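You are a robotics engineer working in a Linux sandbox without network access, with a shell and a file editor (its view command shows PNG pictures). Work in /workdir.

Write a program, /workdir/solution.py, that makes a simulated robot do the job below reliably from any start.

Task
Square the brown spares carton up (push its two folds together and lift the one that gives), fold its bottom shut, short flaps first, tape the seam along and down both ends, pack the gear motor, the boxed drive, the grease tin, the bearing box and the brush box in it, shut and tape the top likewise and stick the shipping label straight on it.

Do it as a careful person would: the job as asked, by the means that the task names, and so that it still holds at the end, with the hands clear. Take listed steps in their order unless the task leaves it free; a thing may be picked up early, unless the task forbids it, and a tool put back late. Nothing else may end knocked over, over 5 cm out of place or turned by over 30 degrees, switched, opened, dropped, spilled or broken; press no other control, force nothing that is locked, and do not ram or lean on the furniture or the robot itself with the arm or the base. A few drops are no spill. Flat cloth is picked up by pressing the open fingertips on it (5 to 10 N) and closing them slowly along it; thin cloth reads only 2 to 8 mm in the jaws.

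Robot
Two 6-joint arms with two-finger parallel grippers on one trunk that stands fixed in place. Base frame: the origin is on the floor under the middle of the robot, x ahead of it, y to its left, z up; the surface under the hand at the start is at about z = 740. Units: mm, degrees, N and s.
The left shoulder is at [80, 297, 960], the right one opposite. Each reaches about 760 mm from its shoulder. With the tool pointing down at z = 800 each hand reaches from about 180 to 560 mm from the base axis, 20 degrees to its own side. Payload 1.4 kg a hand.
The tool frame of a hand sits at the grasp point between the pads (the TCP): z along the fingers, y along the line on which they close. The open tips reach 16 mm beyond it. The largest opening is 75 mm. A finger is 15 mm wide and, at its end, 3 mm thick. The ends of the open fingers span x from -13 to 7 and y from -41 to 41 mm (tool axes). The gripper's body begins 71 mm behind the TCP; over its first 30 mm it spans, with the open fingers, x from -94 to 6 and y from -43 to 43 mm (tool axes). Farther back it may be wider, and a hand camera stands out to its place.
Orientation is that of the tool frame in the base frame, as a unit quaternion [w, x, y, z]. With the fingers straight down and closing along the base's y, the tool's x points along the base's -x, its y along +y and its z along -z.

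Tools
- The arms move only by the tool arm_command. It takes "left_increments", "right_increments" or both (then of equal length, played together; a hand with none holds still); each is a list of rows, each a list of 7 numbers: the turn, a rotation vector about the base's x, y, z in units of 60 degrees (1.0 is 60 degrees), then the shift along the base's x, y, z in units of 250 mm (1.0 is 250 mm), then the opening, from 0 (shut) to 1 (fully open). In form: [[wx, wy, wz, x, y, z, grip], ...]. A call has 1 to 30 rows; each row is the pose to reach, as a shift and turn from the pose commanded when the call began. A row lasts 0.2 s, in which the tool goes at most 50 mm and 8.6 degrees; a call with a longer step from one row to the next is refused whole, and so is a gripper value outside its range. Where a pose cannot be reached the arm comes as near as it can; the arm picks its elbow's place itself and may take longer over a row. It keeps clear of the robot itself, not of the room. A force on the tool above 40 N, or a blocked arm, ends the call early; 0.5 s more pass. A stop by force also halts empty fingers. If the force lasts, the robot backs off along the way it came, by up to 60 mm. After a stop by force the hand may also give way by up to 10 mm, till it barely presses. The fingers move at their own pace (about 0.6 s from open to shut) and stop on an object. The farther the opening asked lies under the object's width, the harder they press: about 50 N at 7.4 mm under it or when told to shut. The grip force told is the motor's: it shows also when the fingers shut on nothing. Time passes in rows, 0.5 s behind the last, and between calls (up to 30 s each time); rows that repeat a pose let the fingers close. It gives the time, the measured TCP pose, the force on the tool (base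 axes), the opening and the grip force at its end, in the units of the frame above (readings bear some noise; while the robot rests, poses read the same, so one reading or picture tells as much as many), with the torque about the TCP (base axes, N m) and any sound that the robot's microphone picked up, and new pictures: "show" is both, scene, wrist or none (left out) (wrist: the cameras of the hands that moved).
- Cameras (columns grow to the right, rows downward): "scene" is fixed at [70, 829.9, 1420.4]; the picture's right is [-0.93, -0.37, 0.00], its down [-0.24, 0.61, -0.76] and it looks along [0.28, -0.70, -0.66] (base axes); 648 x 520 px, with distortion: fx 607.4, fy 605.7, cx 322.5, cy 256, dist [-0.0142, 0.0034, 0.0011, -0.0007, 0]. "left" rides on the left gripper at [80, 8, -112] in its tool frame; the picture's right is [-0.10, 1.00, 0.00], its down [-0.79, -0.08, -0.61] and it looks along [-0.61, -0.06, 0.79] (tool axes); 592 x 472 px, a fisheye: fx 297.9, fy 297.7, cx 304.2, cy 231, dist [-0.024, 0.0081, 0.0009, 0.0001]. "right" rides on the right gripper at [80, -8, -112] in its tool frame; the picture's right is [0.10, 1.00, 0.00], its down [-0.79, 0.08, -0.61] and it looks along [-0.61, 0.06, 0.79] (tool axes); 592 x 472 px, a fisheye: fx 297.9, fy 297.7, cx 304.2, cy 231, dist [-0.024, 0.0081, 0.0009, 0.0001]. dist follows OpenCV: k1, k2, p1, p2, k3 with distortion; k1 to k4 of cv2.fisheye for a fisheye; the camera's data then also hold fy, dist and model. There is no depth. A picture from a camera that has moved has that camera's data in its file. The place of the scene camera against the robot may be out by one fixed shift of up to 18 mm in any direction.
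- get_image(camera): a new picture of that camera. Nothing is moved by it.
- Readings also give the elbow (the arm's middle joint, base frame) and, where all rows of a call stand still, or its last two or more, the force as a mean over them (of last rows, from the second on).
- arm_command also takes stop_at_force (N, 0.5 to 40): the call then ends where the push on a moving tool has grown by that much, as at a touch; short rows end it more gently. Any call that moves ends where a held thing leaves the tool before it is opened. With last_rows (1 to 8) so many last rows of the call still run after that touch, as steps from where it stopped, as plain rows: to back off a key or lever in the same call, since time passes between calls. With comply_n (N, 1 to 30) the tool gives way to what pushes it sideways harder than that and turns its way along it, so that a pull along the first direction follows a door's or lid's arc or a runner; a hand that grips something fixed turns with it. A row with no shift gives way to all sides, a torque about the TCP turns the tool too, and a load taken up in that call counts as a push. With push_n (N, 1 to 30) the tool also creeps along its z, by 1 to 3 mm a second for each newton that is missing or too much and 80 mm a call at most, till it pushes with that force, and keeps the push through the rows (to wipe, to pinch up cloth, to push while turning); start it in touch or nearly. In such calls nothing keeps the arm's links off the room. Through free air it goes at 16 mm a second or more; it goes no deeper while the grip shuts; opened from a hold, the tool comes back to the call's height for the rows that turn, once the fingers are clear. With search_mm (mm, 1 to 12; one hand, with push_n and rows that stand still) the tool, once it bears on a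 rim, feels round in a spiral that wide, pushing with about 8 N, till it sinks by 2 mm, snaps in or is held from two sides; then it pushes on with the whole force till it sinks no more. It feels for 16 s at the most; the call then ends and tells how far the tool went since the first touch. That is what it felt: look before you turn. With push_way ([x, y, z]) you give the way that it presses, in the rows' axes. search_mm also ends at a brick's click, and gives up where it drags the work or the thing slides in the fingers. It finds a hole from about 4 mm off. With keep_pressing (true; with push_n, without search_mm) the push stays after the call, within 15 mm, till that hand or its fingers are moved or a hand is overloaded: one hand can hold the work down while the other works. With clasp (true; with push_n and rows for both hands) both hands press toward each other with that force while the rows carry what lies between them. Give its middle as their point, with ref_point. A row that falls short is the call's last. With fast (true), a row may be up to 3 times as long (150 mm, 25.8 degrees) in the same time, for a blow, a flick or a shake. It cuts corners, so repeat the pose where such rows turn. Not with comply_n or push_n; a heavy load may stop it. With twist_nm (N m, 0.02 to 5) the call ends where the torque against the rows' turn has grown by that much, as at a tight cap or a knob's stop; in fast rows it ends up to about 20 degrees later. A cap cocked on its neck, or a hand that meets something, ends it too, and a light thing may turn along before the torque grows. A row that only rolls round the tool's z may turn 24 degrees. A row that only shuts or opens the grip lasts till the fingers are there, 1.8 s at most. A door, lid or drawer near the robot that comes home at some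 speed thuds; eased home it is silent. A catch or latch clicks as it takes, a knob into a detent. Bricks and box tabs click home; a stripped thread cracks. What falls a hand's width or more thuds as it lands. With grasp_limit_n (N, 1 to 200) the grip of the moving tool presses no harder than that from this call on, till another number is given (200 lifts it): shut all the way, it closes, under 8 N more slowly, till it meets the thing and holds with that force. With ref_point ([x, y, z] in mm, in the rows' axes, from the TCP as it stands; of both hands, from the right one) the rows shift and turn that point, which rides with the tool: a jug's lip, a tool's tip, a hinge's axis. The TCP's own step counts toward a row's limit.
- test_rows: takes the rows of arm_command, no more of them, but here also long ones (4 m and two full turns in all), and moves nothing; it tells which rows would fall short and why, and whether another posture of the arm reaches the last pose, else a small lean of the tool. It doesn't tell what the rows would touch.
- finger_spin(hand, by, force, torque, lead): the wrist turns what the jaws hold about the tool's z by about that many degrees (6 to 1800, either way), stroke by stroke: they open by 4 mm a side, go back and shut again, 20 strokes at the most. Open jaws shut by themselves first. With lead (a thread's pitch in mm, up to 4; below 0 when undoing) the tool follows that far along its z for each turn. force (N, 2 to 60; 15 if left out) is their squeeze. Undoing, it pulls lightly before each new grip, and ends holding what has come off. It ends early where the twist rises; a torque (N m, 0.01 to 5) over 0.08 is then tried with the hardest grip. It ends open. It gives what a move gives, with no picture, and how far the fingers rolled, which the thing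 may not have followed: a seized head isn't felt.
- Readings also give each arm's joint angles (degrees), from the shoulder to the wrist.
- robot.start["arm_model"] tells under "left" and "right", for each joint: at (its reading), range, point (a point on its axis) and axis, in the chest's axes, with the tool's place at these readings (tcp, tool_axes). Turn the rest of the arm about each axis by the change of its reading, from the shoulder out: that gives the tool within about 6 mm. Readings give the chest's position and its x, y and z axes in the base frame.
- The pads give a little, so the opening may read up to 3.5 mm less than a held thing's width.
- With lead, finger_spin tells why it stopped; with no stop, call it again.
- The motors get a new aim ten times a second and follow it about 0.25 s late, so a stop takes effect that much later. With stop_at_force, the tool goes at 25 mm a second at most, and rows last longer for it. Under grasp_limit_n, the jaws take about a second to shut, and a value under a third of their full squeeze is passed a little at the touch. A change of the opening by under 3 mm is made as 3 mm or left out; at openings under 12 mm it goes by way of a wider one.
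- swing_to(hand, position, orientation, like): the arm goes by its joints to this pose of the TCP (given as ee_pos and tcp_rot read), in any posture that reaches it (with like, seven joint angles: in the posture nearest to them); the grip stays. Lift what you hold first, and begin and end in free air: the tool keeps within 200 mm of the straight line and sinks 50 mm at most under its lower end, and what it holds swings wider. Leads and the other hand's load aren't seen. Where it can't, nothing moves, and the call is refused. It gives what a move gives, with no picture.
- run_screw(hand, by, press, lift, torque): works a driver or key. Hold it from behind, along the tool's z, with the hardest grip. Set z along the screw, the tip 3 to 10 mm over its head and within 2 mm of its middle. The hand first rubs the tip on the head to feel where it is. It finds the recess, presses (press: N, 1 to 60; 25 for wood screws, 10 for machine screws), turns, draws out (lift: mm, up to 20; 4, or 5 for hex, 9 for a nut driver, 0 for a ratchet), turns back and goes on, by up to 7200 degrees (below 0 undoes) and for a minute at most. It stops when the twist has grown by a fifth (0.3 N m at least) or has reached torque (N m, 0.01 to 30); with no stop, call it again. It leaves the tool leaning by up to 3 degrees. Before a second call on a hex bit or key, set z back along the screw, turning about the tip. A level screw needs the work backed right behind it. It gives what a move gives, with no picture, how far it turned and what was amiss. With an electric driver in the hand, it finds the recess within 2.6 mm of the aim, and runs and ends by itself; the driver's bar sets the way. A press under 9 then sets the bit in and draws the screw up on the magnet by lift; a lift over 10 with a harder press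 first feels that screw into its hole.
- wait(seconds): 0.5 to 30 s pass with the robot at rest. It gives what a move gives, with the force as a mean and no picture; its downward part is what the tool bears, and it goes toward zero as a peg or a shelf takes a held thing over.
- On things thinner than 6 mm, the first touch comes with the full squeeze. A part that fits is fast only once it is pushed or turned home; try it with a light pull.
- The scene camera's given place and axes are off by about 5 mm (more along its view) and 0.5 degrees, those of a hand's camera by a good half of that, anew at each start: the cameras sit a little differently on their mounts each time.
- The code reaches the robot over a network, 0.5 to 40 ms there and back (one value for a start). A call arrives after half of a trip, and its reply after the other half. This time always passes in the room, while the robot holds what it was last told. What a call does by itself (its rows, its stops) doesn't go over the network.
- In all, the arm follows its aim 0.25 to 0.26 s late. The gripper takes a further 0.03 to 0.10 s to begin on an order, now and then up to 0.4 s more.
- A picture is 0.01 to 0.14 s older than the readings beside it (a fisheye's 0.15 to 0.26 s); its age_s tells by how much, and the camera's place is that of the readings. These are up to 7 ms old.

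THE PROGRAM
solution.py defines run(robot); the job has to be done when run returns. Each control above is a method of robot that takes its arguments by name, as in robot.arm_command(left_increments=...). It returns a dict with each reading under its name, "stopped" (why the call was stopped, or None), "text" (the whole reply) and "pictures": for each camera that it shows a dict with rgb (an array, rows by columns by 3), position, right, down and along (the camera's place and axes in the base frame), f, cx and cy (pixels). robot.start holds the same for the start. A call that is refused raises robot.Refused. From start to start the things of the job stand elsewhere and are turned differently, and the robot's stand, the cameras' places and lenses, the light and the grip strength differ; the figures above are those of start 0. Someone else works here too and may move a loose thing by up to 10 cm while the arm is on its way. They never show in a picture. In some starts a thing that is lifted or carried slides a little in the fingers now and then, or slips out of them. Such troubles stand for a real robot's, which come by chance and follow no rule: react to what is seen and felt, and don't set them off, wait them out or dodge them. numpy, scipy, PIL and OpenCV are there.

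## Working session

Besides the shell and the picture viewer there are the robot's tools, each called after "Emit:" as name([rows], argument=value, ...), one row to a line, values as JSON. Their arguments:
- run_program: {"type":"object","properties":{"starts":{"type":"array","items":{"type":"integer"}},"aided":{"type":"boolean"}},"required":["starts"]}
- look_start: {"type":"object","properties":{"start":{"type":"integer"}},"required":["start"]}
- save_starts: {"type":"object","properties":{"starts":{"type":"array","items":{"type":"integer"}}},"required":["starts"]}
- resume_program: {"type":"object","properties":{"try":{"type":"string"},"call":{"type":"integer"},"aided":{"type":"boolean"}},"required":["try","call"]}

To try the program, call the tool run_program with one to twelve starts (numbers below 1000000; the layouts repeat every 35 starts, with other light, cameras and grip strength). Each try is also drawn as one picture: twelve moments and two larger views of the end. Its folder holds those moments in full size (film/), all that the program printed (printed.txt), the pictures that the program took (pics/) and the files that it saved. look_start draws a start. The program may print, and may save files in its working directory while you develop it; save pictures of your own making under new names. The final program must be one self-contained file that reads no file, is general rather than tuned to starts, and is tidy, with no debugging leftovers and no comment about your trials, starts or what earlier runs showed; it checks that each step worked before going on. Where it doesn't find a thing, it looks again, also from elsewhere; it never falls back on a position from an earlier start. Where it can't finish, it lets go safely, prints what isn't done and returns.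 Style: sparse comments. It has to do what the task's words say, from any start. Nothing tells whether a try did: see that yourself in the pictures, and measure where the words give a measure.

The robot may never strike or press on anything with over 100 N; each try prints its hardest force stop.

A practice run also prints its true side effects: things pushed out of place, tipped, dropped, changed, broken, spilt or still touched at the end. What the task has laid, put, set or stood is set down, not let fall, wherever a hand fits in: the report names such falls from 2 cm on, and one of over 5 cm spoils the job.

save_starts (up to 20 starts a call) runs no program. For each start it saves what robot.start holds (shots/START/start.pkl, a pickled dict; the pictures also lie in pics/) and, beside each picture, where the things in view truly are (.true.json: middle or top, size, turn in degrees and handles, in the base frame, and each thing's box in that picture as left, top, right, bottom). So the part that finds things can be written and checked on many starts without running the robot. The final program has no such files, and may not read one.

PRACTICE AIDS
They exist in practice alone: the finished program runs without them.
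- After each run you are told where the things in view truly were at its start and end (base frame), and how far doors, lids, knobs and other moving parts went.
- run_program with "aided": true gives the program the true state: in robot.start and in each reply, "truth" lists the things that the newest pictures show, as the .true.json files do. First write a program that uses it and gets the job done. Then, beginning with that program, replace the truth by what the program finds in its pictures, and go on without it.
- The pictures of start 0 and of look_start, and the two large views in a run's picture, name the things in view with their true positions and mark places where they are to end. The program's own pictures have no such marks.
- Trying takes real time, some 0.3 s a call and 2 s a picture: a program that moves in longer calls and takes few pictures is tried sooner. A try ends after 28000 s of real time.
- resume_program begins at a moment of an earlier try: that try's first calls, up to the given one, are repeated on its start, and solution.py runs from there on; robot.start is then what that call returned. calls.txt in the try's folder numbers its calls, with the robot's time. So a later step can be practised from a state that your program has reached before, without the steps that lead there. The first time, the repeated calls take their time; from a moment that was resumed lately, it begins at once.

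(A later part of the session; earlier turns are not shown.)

```bash
cd /workdir; sed -n 330,620p src/job.py
```

```text
        place = self.parking_place(self.first_grip)
        self.gun_home = self.take_gun(self.first_grip)
        self.put_gun(place)

    def tape(self):
        """Tapes up the far end, along the seam and down the near end, where tipping the gun cuts the tape."""
        arms, c = self.arms, self.carton
        u, top = c.out(0), c.hinge + 3.5 - TABLE

        def at(along, up, tilt, push=0, press=0):
            G = rot(Z, c.az) @ rot(-Y, np.float64(tilt)) @ np.column_stack([-Z, X, -Y])
            return self.holding(c.at(along, 0, top + up), G, push * u - press * Z)

        def go(*stages, speed=45, **how):
            arms.move({'right': [at(*stage) for stage in stages]}, speed=speed, **how)

        place = self.take_gun(WORKING_GRIP)
        self.travel(right=at(110, 45, 22), loads=self.gun_load())
        go((146, 15, 20), (146, -20, 15), (146, -45, 11), speed=80)
        self.aim_gun()
        go((131, -45, 11, -4), speed=30, hold=3)
        go((131, 0, 14, -4), (131, 28, 18, -4), (105, 25, 18), (100, 12.5, 18, 0, 6), (50, 12.5, 10, 0, 6), (20, 12.5, 10, 0, 6))
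        self.watch('half', 'left')
        (held, R), lean, pin = arms.pose('left'), aimed(c.az - 45, 45), c.at(20, 50, top)
        arms.move({'left': [(held + 25 * Z, R, 1)]}, speed=60)
        arms.move({'left': [(held + 35 * Z + 150 * c.out(1), R, 0), tipped(c.at(40, 150, top + 40), lean)]})
        go((-40, 12.5, 35, 0, 6), (-90, 12.5, 50, 0, 6))
        arms.move({'left': [tipped(pin + 20 * Z, lean), tipped(pin, lean), pushing('left', pin, lean, -13 * Z)]}, speed=70)
        self.watch('pinned', 'left')
        go((-112, 15, 52, 0, 4), (-130, 10, 52, 0, 2), (-130, -5, 52, 2), (-126, -20, 52, 4), (-126, -48, 52, 4), speed=30)
        go((-126, -48, 18, 4), turn=12, hold=2)
        go((-165, -48, 30), (-175, 0, 40), (-160, 40, 40), speed=60)
        arms.move({'left': [tipped(pin + 20 * Z, lean), tipped(pin + 80 * Z + 100 * c.out(1), lean)]})
        c.flaps[:] = 90
        self.put_gun(place)
        self.see_carton()

    # Turning over

    def lay_down(self):
        """Clasps the carton by a top corner and rolls it over its far edge, so that its open end faces the robot."""
        arms, c, place = self.arms, self.carton, self.work_place()
        u, v = c.out(0), c.out(1)
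        start, end = c.at(-96), place + 100 * u + max(0, 140 - self.on_table(place)) * X
        # Each stage: the share of the way, the distance short of the end, the height, and the hands' roll.
        share, back, height, roll = np.array([(0, 0, 162, 0), (.3, 160, 215, 8), (.7, 170, 255, 16), (1, 180, 280, 22), (1, 150, 266, 22),
                                              (1, 100, 258, 22), (1, 50, 241, 22), (1, 0, 216, 22)], float).T
        pivots = start + share[:, None] * (end - back[:, None] * u - start) + height[:, None] * Z

        def poses(x, s):
            """The pad of the lower finger meets the wall with its edge, which holds and yet lets the carton swing."""
            R = rot(v, x[:, :1] + roll) @ aimed(c.az - 90 * s, x[:, 1:2], -90 * s) @ rot(-Y, x[:, 2:])
            return pivots + s * HALF[1] * v - TIP * R[..., 2] + 37.5 * R[..., 1] * np.sign(R[..., 2:, 1]), R

        ways = {}
        for h in HANDS:
            x, room = self.best(h, lambda x: poses(x, SIDE[h]), (-60, 30, -10), (10, 34, 15), 75, ['carton'],
                                lambda x: np.abs(x - (-30, 32, 4)) @ (.1, .2, .2))
            self.note('clasp', h, x, room)
            ways[SIDE[h]] = h, *(a[0] for a in poses(x[None], SIDE[h]))

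        def at(k, gap=0, force=0, up=0):
            return [(*pressing(h, p[k] + gap * s * v + up * Z, R[k], (-force * s * v, pivots[k] + HALF[1] * s * v)), 1) for s, (h, p, R) in ways.items()]

        self.travel(**dict(zip(HANDS, at(0, 40, up=30))))
        arms.both([at(0, 15), at(0), at(0, 0, 8)], speed=50)
        arms.both([at(k, 0, 8) for k in range(1, len(pivots))], speed=65)
        self.watch('laid')
        arms.both([at(-1), at(-1, 30, up=5)], speed=60)
        self.things['carton'] = Thing('lying carton', end - 74 * u, c.az)
        self.see_lying()

    def set_upright(self):
        """Takes the lying carton by a long flap and stands it on its bottom."""
        arms, c, place = self.arms, self.carton, self.work_place()
        tip, share = vec(0, 0, 10, 27, 45, 63, 80, 90, 90), vec(0, 0, .2, .45, .7, .9, 1, 1, 1)
        height = 118.5 * cos(tip) + 92.5 * sin(tip) + vec(0, *[16] * 7, 0)
        centres = c.centre + share[:, None] * (place - c.centre) + height[:, None] * Z
        roof = [(c.at(0, 0, 235), rot(Z, c.az), vec(92.5, 83.5, 2))]
        boxes, options = TRUNK + self.boxes('carton'), []
        for hand in HANDS:
            def poses(x):
                A = rot(Z, c.az + share * (SIDE[hand] * x[:, 2:] - c.az)) @ rot(Y, tip)
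                p, R = centres + apply(A, vec(-76, 81.7 * SIDE[hand], x[:, 1:2])), A @ aimed(0, x[:, :1])
                return np.hstack([p, p[:, (0, -1)] - 50 * R[..., 2][:, (0, -1)]]), np.hstack([R, R[:, (0, -1)]])

            def score(x):
                p, R = poses(x)
                rooms = [ease(hand, p, R, hand_balls(45), boxes).min(-1), ease(hand, p[:, 0], R[:, 0], hand_balls(45), roof),
                         ease(hand, p[:, 0], R[:, 0], PALM, c.boxes())]
                return np.minimum(np.min(rooms, 0), 15) - np.abs(x - (75, 20, 50)) @ (.05, .02, .02)

            x, room = search(score, (60, -40, 0), (95, 70, 90), size=120)
            options.append((room, hand, *(a[0] for a in poses(x[None])), SIDE[hand] * x[2], x))
        self.note('upright', [(round(o[0]), o[1][0], o[5]) for o in options])
        _, hand, p, R, az = max(options, key=lambda option: option[0])[:5]
        self.rest(OTHER[hand])
        self.travel(**{hand: (p[-2], R[-2], .6)})
        arms.move({hand: [(p[0], R[0], .6)]}, speed=70)
        self.pinch(hand)
        arms.move({hand: [(a, b, 0) for a, b in zip(p[1:-3], R[1:-3])]}, speed=80, turn=28)
        self.watch('hanging')
        arms.move({hand: [(p[-3], R[-3], 0)]}, speed=30)
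        self.things['carton'] = Carton(place, az, UPRIGHT)
        arms.grip(hand, .5)
        arms.move({hand: [(p[-1], R[-1], .5)]})
        self.see_carton()

    def pinch(self, hand):
        if not 1.2 < self.arms.grip(hand, 0, hold=3, grasp_limit_n=200) < 6:
            raise Failed('the flap is not between the fingers')

    # Packing

    def splay(self):
        """Bends the short flaps outward, both at once, to let a hand and its camera into the carton."""
        arms, c = self.arms, self.carton
        angle, up = np.array([(0, 115), (0, 66), (25, 66), (50, 66), (74, 66), (55, 66), (40, 66), (40, 120)], float).T
        ways = {}
        for hand in HANDS:
            k = c.facing(SIDE[hand] * Y)

            def poses(x):
                F = rot(Z, c.az + 90 * k) @ rot(Y, angle)
                return c.crease(k) + apply(F, vec(0, SIDE[hand] * x[:, 1:], up)), F @ aimed(-90 * SIDE[hand], x[:, :1])

            x, room = self.best(hand, poses, (10, -10), (50, 40), 30, ['carton'], lambda x: np.abs(x - (25, 0)) @ (.1, .1))
            self.note('splay', x, room)
            ways[hand] = list(zip(*(a[0] for a in poses(x[None]))))

        def go(stages, grip, **how):
            arms.move({h: [(*way[k], grip) for k in stages] for h, way in ways.items()}, **how)

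        self.travel(**{h: (*way[0], .6) for h, way in ways.items()})
        go([1], .6, speed=70)
        go([1], 0, hold=3, grasp_limit_n=200)
        if not all(1.2 < arms.opening(h) < 6 for h in HANDS):
            raise Failed('the flaps are not between the fingers')
        go([2, 3, 4], 0, turn=30)
        self.watch('splayed')
        arms.ask('wait', seconds=3)
        go([5, 6], 0, turn=30)
        go([6, 7], .4, speed=70)
        c.flaps[::2] = -40
        self.see_carton()

    def grasp(self, thing, turn, lean, offset=0):
        """The tool's pose on one of the goods, in the thing's own axes."""
        R = aimed(turn, lean)
        return heading(turn) * np.asarray(offset)[..., None] + max(8, SIZES[thing.name][2] - 18) * Z - TIP * R[..., 2], R

    def grasp_options(self, thing):
        """For each hand and width to be spanned: the best turn of the tool at each of the LEANS, and the room that it leaves."""
        length, width, _ = SIZES[thing.name]
        A, boxes = rot(Z, thing.az), TRUNK + self.boxes(thing.name)
        for hand, span in product(HANDS, {width, length}):
            if SIDE[hand] * thing.centre[1] > -60 and span < 60:
                turns = np.arange(0, 360, 15 if thing.name == 'grease tin' else 90 if length == width else 180) + 90.0 * (span != width)
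                p, R = self.grasp(thing, turns[:, None], LEANS)
                p, R = thing.centre + apply(A, p), A @ R
                room = np.minimum(*(ease(hand, p - back * R[..., 2], R, hand_balls(span + 20), boxes) for back in (0, 70)))
                yield hand, span, turns[room.argmax(0)], room.max(0)

    def plan_packing(self, thing):
        """The best grasp and way into the carton."""
        c, (length, width, tall) = self.carton, SIZES[thing.name]
        far = c.out(c.facing(X))
        left = np.cross(Z, far)
        slot = c.centre + SLOTS[thing.name][0] * far + SLOTS[thing.name][1] * left
        packed = [box for other in self.packed for box in other.boxes()]
        height = vec(0, 30, 70, 110, 150, 195)[:, None]
        plans = []
        for hand, span, turns, outside in self.grasp_options(thing):
            along = length + width - span
            corners = np.array(list(product((-.5, 0, .5), (-.5, .5), (0, 1)))) * (along, span, tall)
            play = max(0, along - 50) / 2

            def poses(x):
                lean, offset, ahead, aside, yaw, pitch, roll = x[:, :7].T
                p, R = self.grasp(thing, 0.0, lean, offset * play)
                A = rot(Z, azimuth(-SIDE[hand] * left) + yaw) @ rot(X, roll) @ rot(-Y, pitch)
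                low = apply(A[:, None], corners)[..., 2].min(1, keepdims=True)
                foot = c.centre + ahead[:, None] * far + aside[:, None] * left + (FLOOR - TABLE - low + x[:, 11:]) * Z
                way = (foot + apply(A, p))[:, None] + height * (Z + x[:, None, 7:8] * far + x[:, None, 8:9] * left)
                share = (height[:, 0] / 195) ** 1.5
                B = rot(-left, x[:, 9:10] * share) @ rot(far, x[:, 10:11] * share) @ A[:, None]
                return way, B @ R[:, None], way[:, :, None] + apply(B[:, :, None], (corners - p[:, None])[:, None]), foot, A

            def rooms(x):
                p, R, load, foot, _ = poses(x)
                walls = (HALF[:2] - 3.6 - np.abs((load[:, :-1] - c.centre) @ rot(Z, c.az))[..., :2]).min((1, 2, 3))
                reach, clear = joints_for(hand, p, R)[1].min(-1), ease(hand, p, R, hand_balls(span + 12), c.boxes(20), False).min(-1)
                others = np.minimum(gaps(load[:, :2], 0, packed).min((1, 2)), 3 + ease(hand, p[:, 0], R[:, 0], hand_balls(span + 12), packed, False))
                return np.stack([np.interp(x[:, 0], LEANS, outside), reach, clear, walls, others]), norm(foot - slot)

            def score(x):
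                room, off = rooms(x)
                tilt = np.hypot(x[:, 5], x[:, 6])
                lack = np.maximum(vec(6, 5, 11, 6, 5)[:, None] - room, 0)
                return -lack.sum(0) - .15 * off - .1 * tilt - np.maximum(tilt - 16, 0) - .05 * np.abs(x[:, 4]) - np.abs(x[:, 1]) - .2 * x[:, 11]

            x, value = search(score, (-25, -1, -55, -80, -15, -16, -16, -.3, -.4, -5, -25, 0), (40, 1, 55, 80, 15, 16, 16, .3, .4, 35, 25, 8), rounds=12)
            p, R, _, foot, A = (a[0] for a in poses(x[None]))
            turn = turns[np.abs(LEANS - x[0]).argmin()]
            plans.append(dict(value=value, hand=hand, span=span, grasp=self.grasp(thing, turn, x[0], x[1] * play), way=list(zip(p, R)), x=x,
                              rooms=rooms(x[None])[0][:, 0], place=Thing(thing.name, foot, azimuth(A[:, 0]) + 90 * (span != width), FLOOR)))
        return max(plans, key=lambda plan: plan['value'])

    def plan_relay(self, thing):
        """A grasp, and a free spot near the arm from which the thing can be taken with upright fingers."""
        plans = []
        for hand, span, turns, room in self.grasp_options(thing):
            value = np.minimum(room, 10) - .05 * np.abs(LEANS)
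            k = value.argmax()
            plans.append(dict(value=value[k], hand=hand, span=span, grasp=self.grasp(thing, turns[k], LEANS[k])))
        plan = max(plans, key=lambda plan: plan['value'])
        hand, (p, R), boxes = plan['hand'], plan['grasp'], self.boxes(thing.name)
        base = vec(60, 300 * SIDE[hand], TABLE)

        def poses(x):
            spot, A = base + x[:, :1] * heading(x[:, 1]), rot(Z, x[:, 1] + x[:, 2] - azimuth(-R[:, 0]))
            return spot, spot + apply(A, p), A @ R

        def score(x):
            spot, p, R = poses(x)
            free = gaps(spot + 20 * Z, SIZES[thing.name][0] / 2, boxes)
            room = np.minimum(np.minimum(ease(hand, p, R, hand_balls(75), TRUNK + boxes), free - 15), self.on_table(spot) - 50)
            return np.minimum(room, 15) + .1 * np.minimum(gaps(spot + 90 * Z, 0, boxes), 120) - .1 * np.abs(x[:, 0] - 330) - .02 * np.abs(x[:, 2])

        x = search(score, (250, -70, -70), (520, 70, 70), size=120)[0]
        spot, p, Q = (a[0] for a in poses(x[None]))
        self.note('relay', plan['value'], x)
        return dict(plan, way=[(p, Q), (p + 30 * Z, Q), (p + 95 * Z, Q)], place=Thing(thing.name, spot, azimuth((Q @ R.T)[:, 0])))

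    def carry(self, name, plan):
        """Takes one of the goods and sets it down as planned. Tells whether it was still where the plan expects it."""
        arms, hand, span, planned = self.arms, plan['hand'], plan['span'], self.things[name]
        wide = min(1, (span + 22) / 75)

        def at(back, opening):
            thing, (p, R) = self.things[name], plan['grasp']
            A = rot(Z, planned.az + wrap(thing.az - planned.az, 90) * (name != 'grease tin'))
            return thing.centre + A @ (p - back * R[:, 2]), A @ R, opening

        self.travel(**{hand: at(75, wide)})
        self.see_thing(hand, name)
        if norm(self.things[name].centre - planned.centre) > 20:
            return False
        arms.move({hand: [at(40, wide), at(0, wide)]}, speed=70)
        arms.track({hand: at(0, wide)}, within=2, tries=1, most=3)
        if abs(arms.grip(hand, 0, hold=4, grasp_limit_n=SQUEEZE[name]) - span + 1.5) > 6:
            raise Failed('the %s is not between the fingers' % name)
        arms.shift(hand, 95 * Z, speed=90)
        self.note('lifted', arms.opening(hand), arms.pose(hand)[0] - arms.aim[hand][0])
        del self.things[name]
        size, (p, R) = vec(*SIZES[name]), plan['grasp']
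        load = np.column_stack([(np.array(list(product((-.3, .3), [0], [.5]))) * size - p) @ R, [size[1] * .6] * 2])
        self.travel(loads={hand: load}, **{hand: (*plan['way'][-1], 0)})
        arms.move({hand: [(p, R, 0) for p, R in plan['way'][-2:0:-1]]}, speed=80)
        arms.move({hand: [(*plan['way'][0], 0)]}, speed=35)
        self.note('down', arms.pose(hand)[0] - arms.aim[hand][0])
        free = (span + 12) / 75
        arms.grip(hand, free)
        arms.move({hand: [(p, R, free) for p, R in plan['way'][1:]]}, speed=90)
        self.things[name] = plan['place']
        return True

    def pack(self, name):
        relayed = False
        for _ in range(5):
            plan = self.plan_packing(self.things[name])
            self.note('plan', plan['hand'], plan['value'], plan['rooms'], plan['x'])
            relay = not relayed and (plan['rooms'][0] < 3 or plan['rooms'][0] < 8 and plan['value'] < -8)
            if relay:
                plan = self.plan_relay(self.things[name])
            self.rest(OTHER[plan['hand']])
            if self.carry(name, plan):
                if not relay:
                    self.packed.append(self.things.pop(name))
                    return self.see_carton()
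                relayed = True
        raise Failed('the %s keeps moving' % name)

    def steps(self):
        return [('look round', self.survey), ('square the carton', self.square), ('stand the carton up', self.stand_up),
                ('fold the short bottom flaps', self.fold_short), ('turn the carton', lambda: self.turn_carton(-20)),
                ('turn the gun', self.turn_gun),
                ('fold the long bottom flaps', self.fold_long), ('hold the bottom shut', self.hold_shut), ('tape the bottom', self.tape),
                ('lay the carton down', self.lay_down), ('set the carton upright', self.set_upright),
                ('turn the carton', lambda: self.turn_carton(90)),
                ('spread the short flaps', self.splay), *[('pack the ' + name, lambda name=name: self.pack(name)) for name in GOODS]]
```

```bash
cd /workdir; cat src/dev.py src/mk.py; cat dev/dry.py dev/drypatch.py dev/sh.py; ls dev shots | head -120
```

```text
import pickle, base64, json
np.set_printoptions(precision=1, suppress=True, linewidth=200)
PARTS = {'left wall': ((-116.7,0,0), None), 'right wall': ((116.7,0,0), None), 'back wall': ((0,0,81.7), None), 'carton': ((0,0,-81.7), None)}
for e_, s_ in (('bottom', -1), ('top', 1)):
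    PARTS.update({'left %s flap' % e_: ((-116.7,46.7*s_,0), (0,0,-s_)), 'right %s flap' % e_: ((116.7,46.7*s_,0), (0,0,s_)),
                  'front %s flap' % e_: ((0,50.5*s_,-81.7), (s_,0,0)), 'back %s flap' % e_: ((0,50.5*s_,81.7), (-s_,0,0))})
def merged(shots):
    return {t['name'].replace('brown spares ', '').replace('carton ', '').replace('red ', ''): t for s in shots for t in s['truth'] or []}
def cpose(t):
    M, W = [], []
    for k, v in t.items():
        if k in PARTS:
            p, a = PARTS[k]
            if a is None: M.append(p); W.append(v['centre'])
            else:
                for s in (-50, 50): M.append(vec(*p) + s * vec(*a)); W.append(vec(*v['pivot']) + s * vec(*v['axis']))
    M, W = np.array(M, float), np.array(W, float)
    if len(M) < 3: return None
    R = Rotation.align_vectors(W - W.mean(0), M - M.mean(0))[0].as_matrix()
    return W.mean(0) - R @ M.mean(0), R
def true_thing(name, t):
    az = t['yaw'] + (0 if name == 'tape gun' else 90)
    return Thing(name, t['centre'], wrap(az, 180) if name != 'tape gun' else az)
def true_carton(t, old):
    c, A = cpose(t); end = 'top' if A[2, 1] > 0 else 'bottom'
    az = old.az + wrap(azimuth(A[:, 0]) - old.az, 180)
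    new = Carton(c, az, old.hinge, old.flaps)
    for name, way in (('left', -A[:, 0]), ('right', A[:, 0]), ('front', -A[:, 2]), ('back', A[:, 2])):
        if '%s %s flap' % (name, end) in t: new.flaps[new.facing(way)] = t['%s %s flap' % (name, end)]['now']
    return new
def describe(t):
    r = cpose(t)
    if r is None: return 'unseen'
    c, A = r; w = [v['now'] for k, v in t.items() if k.endswith('t wall')][:1]
    fl = ' '.join('%s=%d' % (''.join(x[0] for x in k.split()[:2]), v['now']) for k, v in sorted(t.items()) if 'flap' in k and abs(v['now']) > 2)
    return 'c%s az%.0f tip%.0f lean%.0f w%s %s' % (np.round(c), wrap(azimuth(A[:, 2]) + 45, 180) + 45, np.degrees(np.arccos(-A[2, 1])), np.degrees(np.arcsin(A[2, 2])), w, fl)


class DevArms(Arms):
    def picture(self, hand):
        s = Arms.picture(self, hand); s['truth'] = self.read.get('truth'); s['time'] = self.read['time_s']; s['tag'] = LOG['tag']
        LOG['shots'].append(dict(s, rgb=cv2.imencode('.png', s['rgb'])[1], belief=pickle.dumps(plain(LOG['job']))))
        return s
    def ask(self, control, **args):
        r = Arms.ask(self, control, **args)
        for ln in r.get('text', '').split('\n'):
            if (ln.split(':')[0] not in r or ' hand ' in ln.split(':')[0] or 'sound' in ln or ln.startswith('stopped')) and 'joints allow' not in ln and ln.strip() and ln != 'taken':
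                print('   >> %.0f' % r['time_s'], ln[:60], ln[60:][-70:])
        return r


def plain(job):
    def pack(v):
        if isinstance(v, Thing): return ('#', type(v).__name__, dict(vars(v)))
        if isinstance(v, list): return [pack(x) for x in v]
        return {k: pack(x) for k, x in v.items()} if isinstance(v, dict) else v
    return pack({k: v for k, v in vars(job).items() if k != 'arms'})
def unpack(v):
    if isinstance(v, tuple) and len(v) == 3 and isinstance(v[0], str) and v[0] == '#':
        o = object.__new__(globals()[v[1]]); o.__dict__.update(v[2]); return o
    if isinstance(v, list): return [unpack(x) for x in v]
    return {k: unpack(x) for k, x in v.items()} if isinstance(v, dict) else v
LOG = dict(shots=[], marks=[], tag='')


class Dev(Job):
    def __init__(self, robot):
        Job.__init__(self, robot); self.arms = DevArms(robot); LOG['job'] = self
    def note(self, *a):
        print(' ', *[np.round(x, 1) if isinstance(x, float) else x for x in a])
    def watch(self, tag='', cam='scene'):
        if not WATCH: return
        t = merged([dict(truth=self.arms.ask('get_image', camera=cam).get('truth')) if cam == 'scene' else self.arms.picture(cam)])
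        print('  ~', tag, describe(t), *[('%s%s' % (h[0], np.round(self.arms.pose(h)[0] - self.arms.aim[h][0]))) for h in HANDS])
        return t
    def spy(self, t, goal):
        if not t: return
        c, A = cpose(t); o = []
        for h in HANDS:
            p, R = self.arms.pose(h); f = p + TIP * R[:, 2] - 37.5 * R[:, 1] * np.sign(R[2, 1]); o += [np.round(f - goal), np.round((f - c) @ A)]
        print('     ', *o)
    def find_all(self, shots):
        t = merged(shots); c = t['carton']; az = c['yaw'] + 90
        things = {k: true_thing(k, t[k]) for k in GOODS + ('tape gun', 'label feeder') if k in t}
        things['carton'] = Thing('flat carton', vec(*c['centre']) - 80 * heading(az + 90), az)
        if len(things) < 8: print('MISSING', [k for k in GOODS + ('tape gun', 'label feeder') if k not in t])
        return Thing('edge', vec(c['centre'][0] - 170, c['centre'][1] - 800, 0), 0), things
    def look_at_folds(self):
        LOG['tag'] = 'folds'; [self.arms.picture(h) for h in HANDS]
    def see_gun(self):
        LOG['tag'] = 'gun'; t = merged([self.arms.picture('right')]); old = self.things['tape gun']; new = self.things['tape gun'] = true_thing('tape gun', t['tape gun'])
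        print('  gun', new.centre[:2], new.az, 'guess', old.centre[:2], round(old.az))
    def see_thing(self, hand, name):
        LOG['tag'] = name; t = merged([self.arms.picture(hand)]); old = self.things[name]; new = self.things[name] = true_thing(name, t[name])
        new.az = old.az + wrap(new.az - old.az, 90)
        if norm(new.centre - old.centre) > 3: print('  thing', new.centre[:2], new.az, 'guess', old.centre[:2], round(old.az))
    def aim_gun(self):
        LOG['tag'] = 'aim'; [self.arms.picture(h) for h in HANDS]
    def see_tube(self):
        LOG['tag'] = 'tube'; t = merged(self.look(self.carton.at(-30, 0, 110))); c, A = cpose(t); print('  tube', describe(t), 'guess', self.carton.centre[:2], round(self.carton.az))
        self.things['carton'] = Thing('tube', c, azimuth(A[:, 1]))
    def see_lying(self):
        LOG['tag'] = 'lying'; t = merged(self.look(self.carton.at(-40, 0, 170), 400)); c, A = cpose(t); print('  lying', describe(t), 'guess', self.carton.centre[:2], round(self.carton.az))
        self.things['carton'] = Thing('lying carton', c + 38.5 * A[:, 1], azimuth(-A[:, 1]))
    def see_carton(self):
        LOG['tag'] = 'carton'; c = self.carton; t = merged(self.look(c.at(0, 0, c.hinge - TABLE))); print('  carton', describe(t), 'guess', c.centre[:2], round(c.az))
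        new = self.things['carton'] = true_carton(t, c)
        for k, g in enumerate(self.packed):
            if g.name in t and (k == len(self.packed) - 1 or len(self.packed) == 5):
                print('    ', g.name, np.round((vec(*t[g.name]['centre']) - new.centre) @ rot(Z, new.az - 90)), t[g.name]['yaw'], 'plan', np.round((g.centre - c.centre) @ rot(Z, c.az - 90))[:2], {k: v for k, v in t[g.name].items() if 'tilt' in k or 'lean' in k})


def run(robot):
    job = Dev(robot); first = 0
    if RESUME:
        first, state, job.arms.aim = pickle.loads(base64.b64decode(RESUME)); job.__dict__.update(unpack(state))
    try:
        for k, (name, step) in enumerate(job.steps()):
            if first <= k < LAST:
                LOG['tag'] = name; print('[%d] %s t=%.0f' % (k, name, job.arms.read['time_s'])); step()
                LOG['marks'].append((k + 1, job.arms.read['time_s'], pickle.dumps((k + 1, plain(job), job.arms.aim))))
    except Failed as e:
        import traceback; print('FAILED', e, [f.name + ':%d' % f.lineno for f in traceback.extract_tb(e.__traceback__)][1:4])
    finally:
        pickle.dump({k: v for k, v in LOG.items() if k != 'job'}, open('log.pkl', 'wb'))
#!/usr/bin/env python3
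# mk.py [-r RUN STEP] [-l LAST] [-w] [extra.py]: builds the practice solution.py
import sys,glob,pickle,base64,os,py_compile
os.chdir('/workdir/src'); a=sys.argv[1:]; res=''; last=99
if '-r' in a:
    i=a.index('-r'); d=sorted(glob.glob('/workdir/runs/%s*'%a[i+1]))[0]; m=[m for m in pickle.load(open(d+'/log.pkl','rb'))['marks'] if m[0]==int(a[i+2])][0]
    res=base64.b64encode(m[2]).decode(); print(d.split('/')[-1],'call',[l.split()[0] for l in open(d+'/calls.txt') if l.split()[0].isdigit() and abs(float(l.split()[1])-m[1])<.06][-1])
if '-l' in a: last=int(a[a.index('-l')+1])
fs=[f for f in ('core.py','arms.py','world.py','eyes.py','job.py','dev.py') if os.path.exists(f)]+[f for f in a if f.endswith('.py')]
open('/workdir/solution.py','w').write(''.join(open(f).read() for f in fs)+'\nRESUME=%r\nLAST=%d\nWATCH=%r\n'%(res,last,'-w' in a))
py_compile.compile('/workdir/solution.py',doraise=True)
# dry run with an ideal robot; the carton is where the program believes it. dry.py START...
import sys,pickle,json,glob,time,os,numpy as np,importlib.util
from scipy.spatial.transform import Rotation as Rot
sp=importlib.util.spec_from_file_location('sol','/workdir/solution.py'); m=importlib.util.module_from_spec(sp); sp.loader.exec_module(m)
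def truth(n):
    o={}
    for f in glob.glob('/workdir/shots/%d/pics/*.true.json'%n):
        for t in json.load(open(f))['things']: o[t['name']]=t
    f='/workdir/data/survey%d.pkl'%n
    if os.path.exists(f):
        for s in pickle.load(open(f,'rb')):
            for t in s['truth']: o[t['name']]=t
    return list(o.values())
class R:
    Refused=RuntimeError
    def __init__(s,n):
        s.start=pickle.load(open('/workdir/shots/%d/start.pkl'%n,'rb')); s.s=dict(s.start); s.s.update(text='',stopped=None,truth=truth(n)); s.low={}
        s.s['pictures']={k:dict(rgb=np.zeros((4,4,3),'u1')) for k in ('scene','left','right')}
    def arm_command(s,**k):
        for h in('left','right'):
            r=k.get(h+'_increments')
            if r:
                A=np.vstack([np.zeros(7),r]); assert len(r)<=30
                assert np.linalg.norm(np.diff(A[:,3:6],axis=0),axis=1).max()*250<=50
                q=s.s[h+'_tcp_rot']; Q=Rot.from_rotvec(np.radians(60)*A[:,:3])*Rot.from_quat([*q[1:],q[0]]); P=np.array(s.s[h+'_ee_pos'])+250*A[:,3:6]
                assert np.degrees((Q[1:]*Q[:-1].inv()).magnitude()).max()<=8.6
                J,room=m.joints_for(h,P,Q.as_matrix()); i=room.argmin(); key=(m.LOG['tag'],h)
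                if room[i]<2 and room[i]<s.low.get(key,(99,))[0]: s.low[key]=(round(room[i]),P[i].round(),J[i].round())
                Q=Q[-1].as_quat(); s.s[h+'_tcp_rot']=[Q[3],*Q[:3]]; s.s[h+'_ee_pos']=list(P[-1]); s.s[h+'_opening']=max(75*r[-1][6],getattr(s,'held',2.7)); n=len(A)
        s.s['time_s']+=n*.2+.3
        return dict(s.s)
    def get_image(s,camera): return dict(s.s)
    def wait(s,seconds): s.s['time_s']+=seconds; return dict(s.s)
D=m.Dev
D.see_tube=lambda j:j.look(j.carton.at(-30,0,110)); D.see_carton=lambda j:j.look(j.carton.at(0,0,j.carton.hinge-740)); m.WATCH=False; m.RESUME=''
if os.path.exists('/workdir/dev/drypatch.py'): exec(open('/workdir/dev/drypatch.py').read())
os.chdir('/tmp')
for n in map(int,sys.argv[1:]):
    print('== start',n); t=time.time(); r=R(n); m.LOG.update(shots=[],marks=[]); m.run(r)
    for k,v in r.low.items(): print('  !! REACH',k,*v)
    print('  sim %.0f s, cpu %.0f s'%(r.s['time_s'],time.time()-t))
D.see_gun=lambda j:None
D.see_thing=lambda j,h,n:None
_grip=m.DevArms.grip
def grip(a,hand,g,**k):
    import inspect
    v=_grip(a,hand,g,**k); f=inspect.stack()[1]
    return 22 if f.function=='take_gun' else f.frame.f_locals['span'] if f.function=='carry' else v
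m.DevArms.grip=grip
D.see_lying=lambda j:j.look(j.carton.at(-40,0,170),400)
if os.environ.get('FROM'):
    _steps=D.steps
    def steps(j):
        def jump(): j.things['carton']=m.Carton(j.work_place(),90,m.UPRIGHT); j.arms.travel({'left':(m.vec(290,290,1040),m.aimed(-15,25),0),'right':(m.vec(290,-290,1040),m.aimed(15,25),0)},[])
        s=_steps(j); return [s[0],('jump',jump),s[5]]+s[int(os.environ['FROM']):]
    D.steps=steps
#!/usr/bin/env python3
# sh.py COLS SCALE RUN[:i:j] ... : hand pictures from the logs
import sys,glob,pickle,cv2,numpy as np
ims=[]
for a in sys.argv[3:]:
    r,*ij=a.split(':')
    for d in sorted(glob.glob('/workdir/runs/%s*'%r if '_' not in r else '/workdir/runs/'+r)):
        L=list(enumerate(pickle.load(open(d+'/log.pkl','rb'))['shots']))
        if len(ij)==1: L=[l for l in L if l[1]['tag']==ij[0]]
        elif ij: L=L[slice(*[int(x) if x else None for x in ij])]
        for k,s in L:
            im=cv2.resize(cv2.imdecode(s['rgb'],1)[::-1,::-1,::-1],None,fx=float(sys.argv[2]),fy=float(sys.argv[2]),interpolation=cv2.INTER_AREA if float(sys.argv[2])<1 else cv2.INTER_CUBIC)
            cv2.putText(im,'%s %d %s %s'%(d.split('/')[-1].replace('start',''),k,s['hand'][0],s['tag']),(4,14),0,.45,(0,255,255),1); ims.append(im)
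c=int(sys.argv[1])
while len(ims)%c: ims.append(ims[0]*0)
cv2.imwrite('/tmp/m.png',np.vstack([np.hstack(ims[i:i+c]) for i in range(0,len(ims),c)]))
dev:
L.py
camerr.py
cart.py
dry.py
drypatch.py
e1.py
e10.py
e11.py
e12.py
e13.py
e14.py
e15.py
e16.py
e17.py
e18.py
e19.py
e2.py
e20.py
e21.py
e22.py
e23.py
e24.py
e3.py
e4.py
e5.py
e6.py
e7.py
e8.py
e9.py
flip.py
fold.py
geo.py
gunlib.py
kin.py
lay.py
lib0.py
mk.sh
mont.py
opt.py
optl.py
plan.py
pr.sh
resume.py
rs.py
s1.py
s10.py
s11.py
s12.py
s2.py
s3.py
s4.py
s5.py
s6.py
s7.py
s8.py
s9.py
sh.py
shape.py
sil.py
sq.py
t1.py
top.py
trk.py
x1.py
x2.py

shots:
0
1
10
11
12
13
14
15
16
17
18
19
2
20
21
22
23
24
25
26
27
28
29
3
30
31
32
33
34
35
36
4
5
6
7
8
9
```

```bash
cd /workdir/src; ./mk.py -w -r 071 12 -l 14
```

```text
071_start5 call 163
```

Emit:
resume_program(try="071_start5", call=163, aided=true)

```text
start 5: the program ran to its end; ended at 360 s after 27 calls; force stops 0; side effects: none; picture: runs/072_start5/film.png
truly, at the start (base frame, mm): brown spares carton middle [385.0, 80.0, 742.0], turned -90.0 degrees; gear motor middle [311.0, -405.0, 760.0], turned -94.0 degrees; brown spares carton inside top [340.0, 80.0, 823.0], turned -90.0 degrees; boxed drive middle [587.0, 87.0, 756.0], turned -173.0 degrees; grease tin middle [374.0, -472.0, 760.0], turned 178.0 degrees; bearing box middle [252.0, 440.0, 754.0], turned -60.0 degrees; brush box middle [502.0, 400.0, 751.0], turned -91.0 degrees; shipping label middle [505.0, 295.0, 815.0], turned -90.0 degrees; label feeder middle [531.0, 295.0, 777.0], turned -90.0 degrees; brown spares carton left wall middle [385.0, 115.0, 748.0], turned to 2.0 degrees (shut 90.0, open 0.0); red tape gun middle [409.0, -296.0, 769.0], turned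 10.0 degrees; brown spares carton left bottom flap middle [298.0, 115.0, 748.0], turned to 0.0 degrees (shut 90.0, open 0.0); brown spares carton left top flap middle [472.0, 115.0, 748.0], turned to 0.0 degrees (shut 90.0, open 0.0); brown spares carton front bottom flap middle [294.0, 80.0, 742.0], turned to 0.0 degrees (shut 90.0, open 0.0); brown spares carton front top flap middle [476.0, 80.0, 742.0], turned to 0.0 degrees (shut 90.0, open 0.0); brown spares carton right bottom flap middle [298.0, -115.0, 745.0], turned to -0.0 degrees (shut 90.0, open 0.0)
truly, at the end (base frame, mm): brown spares carton middle [465.0, -3.0, 792.0], turned -91.0 degrees; gear motor middle [411.0, -63.0, 767.0], turned -2.0 degrees; brown spares carton inside top [383.0, -2.0, 748.0], turned -91.0 degrees; boxed drive middle [587.0, 87.0, 756.0], turned -173.0 degrees; grease tin middle [374.0, -472.0, 760.0], turned 178.0 degrees; bearing box middle [252.0, 440.0, 754.0], turned -60.0 degrees; brush box middle [502.0, 400.0, 751.0], turned -91.0 degrees; shipping label middle [505.0, 295.0, 815.0], turned -90.0 degrees; brown spares carton back top flap middle [301.0, 1.0, 884.0], turned to 0.5 degrees (shut 90.0, open 0.0); brown spares carton right top flap middle [381.0, -145.0, 870.0], turned to -40.7 degrees (shut 90.0, open 0.0); brown spares carton left top flap middle [384.0, 142.0, 870.0], turned to -40.0 degrees (shut 90.0, open 0.0); brown spares carton back wall middle [301.0, 1.0, 792.0], turned to 89.4 degrees (shut 90.0, open 0.0); brown spares carton front top flap middle [464.0, -3.0, 884.0], turned to 0.9 degrees (shut 90.0, open 0.0); brown spares carton left wall middle [384.0, 116.0, 792.0], turned to 90.6 degrees (shut 90.0, open 0.0); brown spares carton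 right wall middle [381.0, -118.0, 792.0], turned to 90.6 degrees (shut 90.0, open 0.0); brown spares carton left bottom flap middle [383.0, 75.0, 746.0], turned to 89.9 degrees (shut 90.0, open 0.0)
truly, parts that move: brown spares carton left wall turns from 90 (shut) to 0 (open) degrees: 2 at the start, 2 to 90.6 on the way, 90.6 at the end; brown spares carton left bottom flap turns from 90 (shut) to 0 (open) degrees: 0 at the start, 0 to 90 on the way, 89.9 at the end; brown spares carton left top flap turns from 90 (shut) to 0 (open) degrees: 0 at the start, -73.1 to 7.1 on the way, -40 at the end; brown spares carton front bottom flap turns from 90 (shut) to 0 (open) degrees: 0 at the start, 0 to 90.3 on the way, 90.2 at the end; brown spares carton front top flap turns from 90 (shut) to 0 (open) degrees: 0 at the start, 0 to 1 on the way, 0.9 at the end; brown spares carton right bottom flap turns from 90 (shut) to 0 (open) degrees: -0 at the start, -0 to 90 on the way, 89.9 at the end; brown spares carton back top flap turns from 90 (shut) to 0 (open) degrees: 0 at the start, -2.3 to 0.5 on the way, 0.5 at the end; brown spares carton back wall turns from 90 (shut) to 0 (open) degrees: 89.4 at the start, 89.4 to 89.4 on the way, 89.4 at the end
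[12] spread the short flaps t=306
  splay [25. -0.] 20.0
  splay [25. -0.] 21.1
  ~ splayed c[385.  -1. 793.] az89 tip180 lean-0 w[90.6] lb=89 lt=-73 rb=89 rt=-74 l[ 2. -1. -0.] r[ 1.  2. -1.]
  carton c[382.  -1. 792.] az89 tip180 lean0 w[90.6] lb=89 lt=-40 rt=-40 guess [382.1   0.1] 89
[13] pack the gear motor t=329
  plan right -3.9 [  8.5  21.9  11.2  11.5 960. ] [ -3.9   0.2  39.8 -57.2   0.7  -0.4 -12.3  -0.1   0.3  22.9  -3.8   0.2]
  lifted 37.9 [-0.1 -0.6 -6.8]
  down [-5.1  3.8  2.1]
  carton c[383.  -1. 792.] az89 tip180 lean0 w[90.6] lb=89 lt=-40 rt=-40 guess [382.4  -0.9] 89
     gear motor [ 29. -62.  27.] -2.0 plan [ 40. -57.] {'tilt': 0}
```

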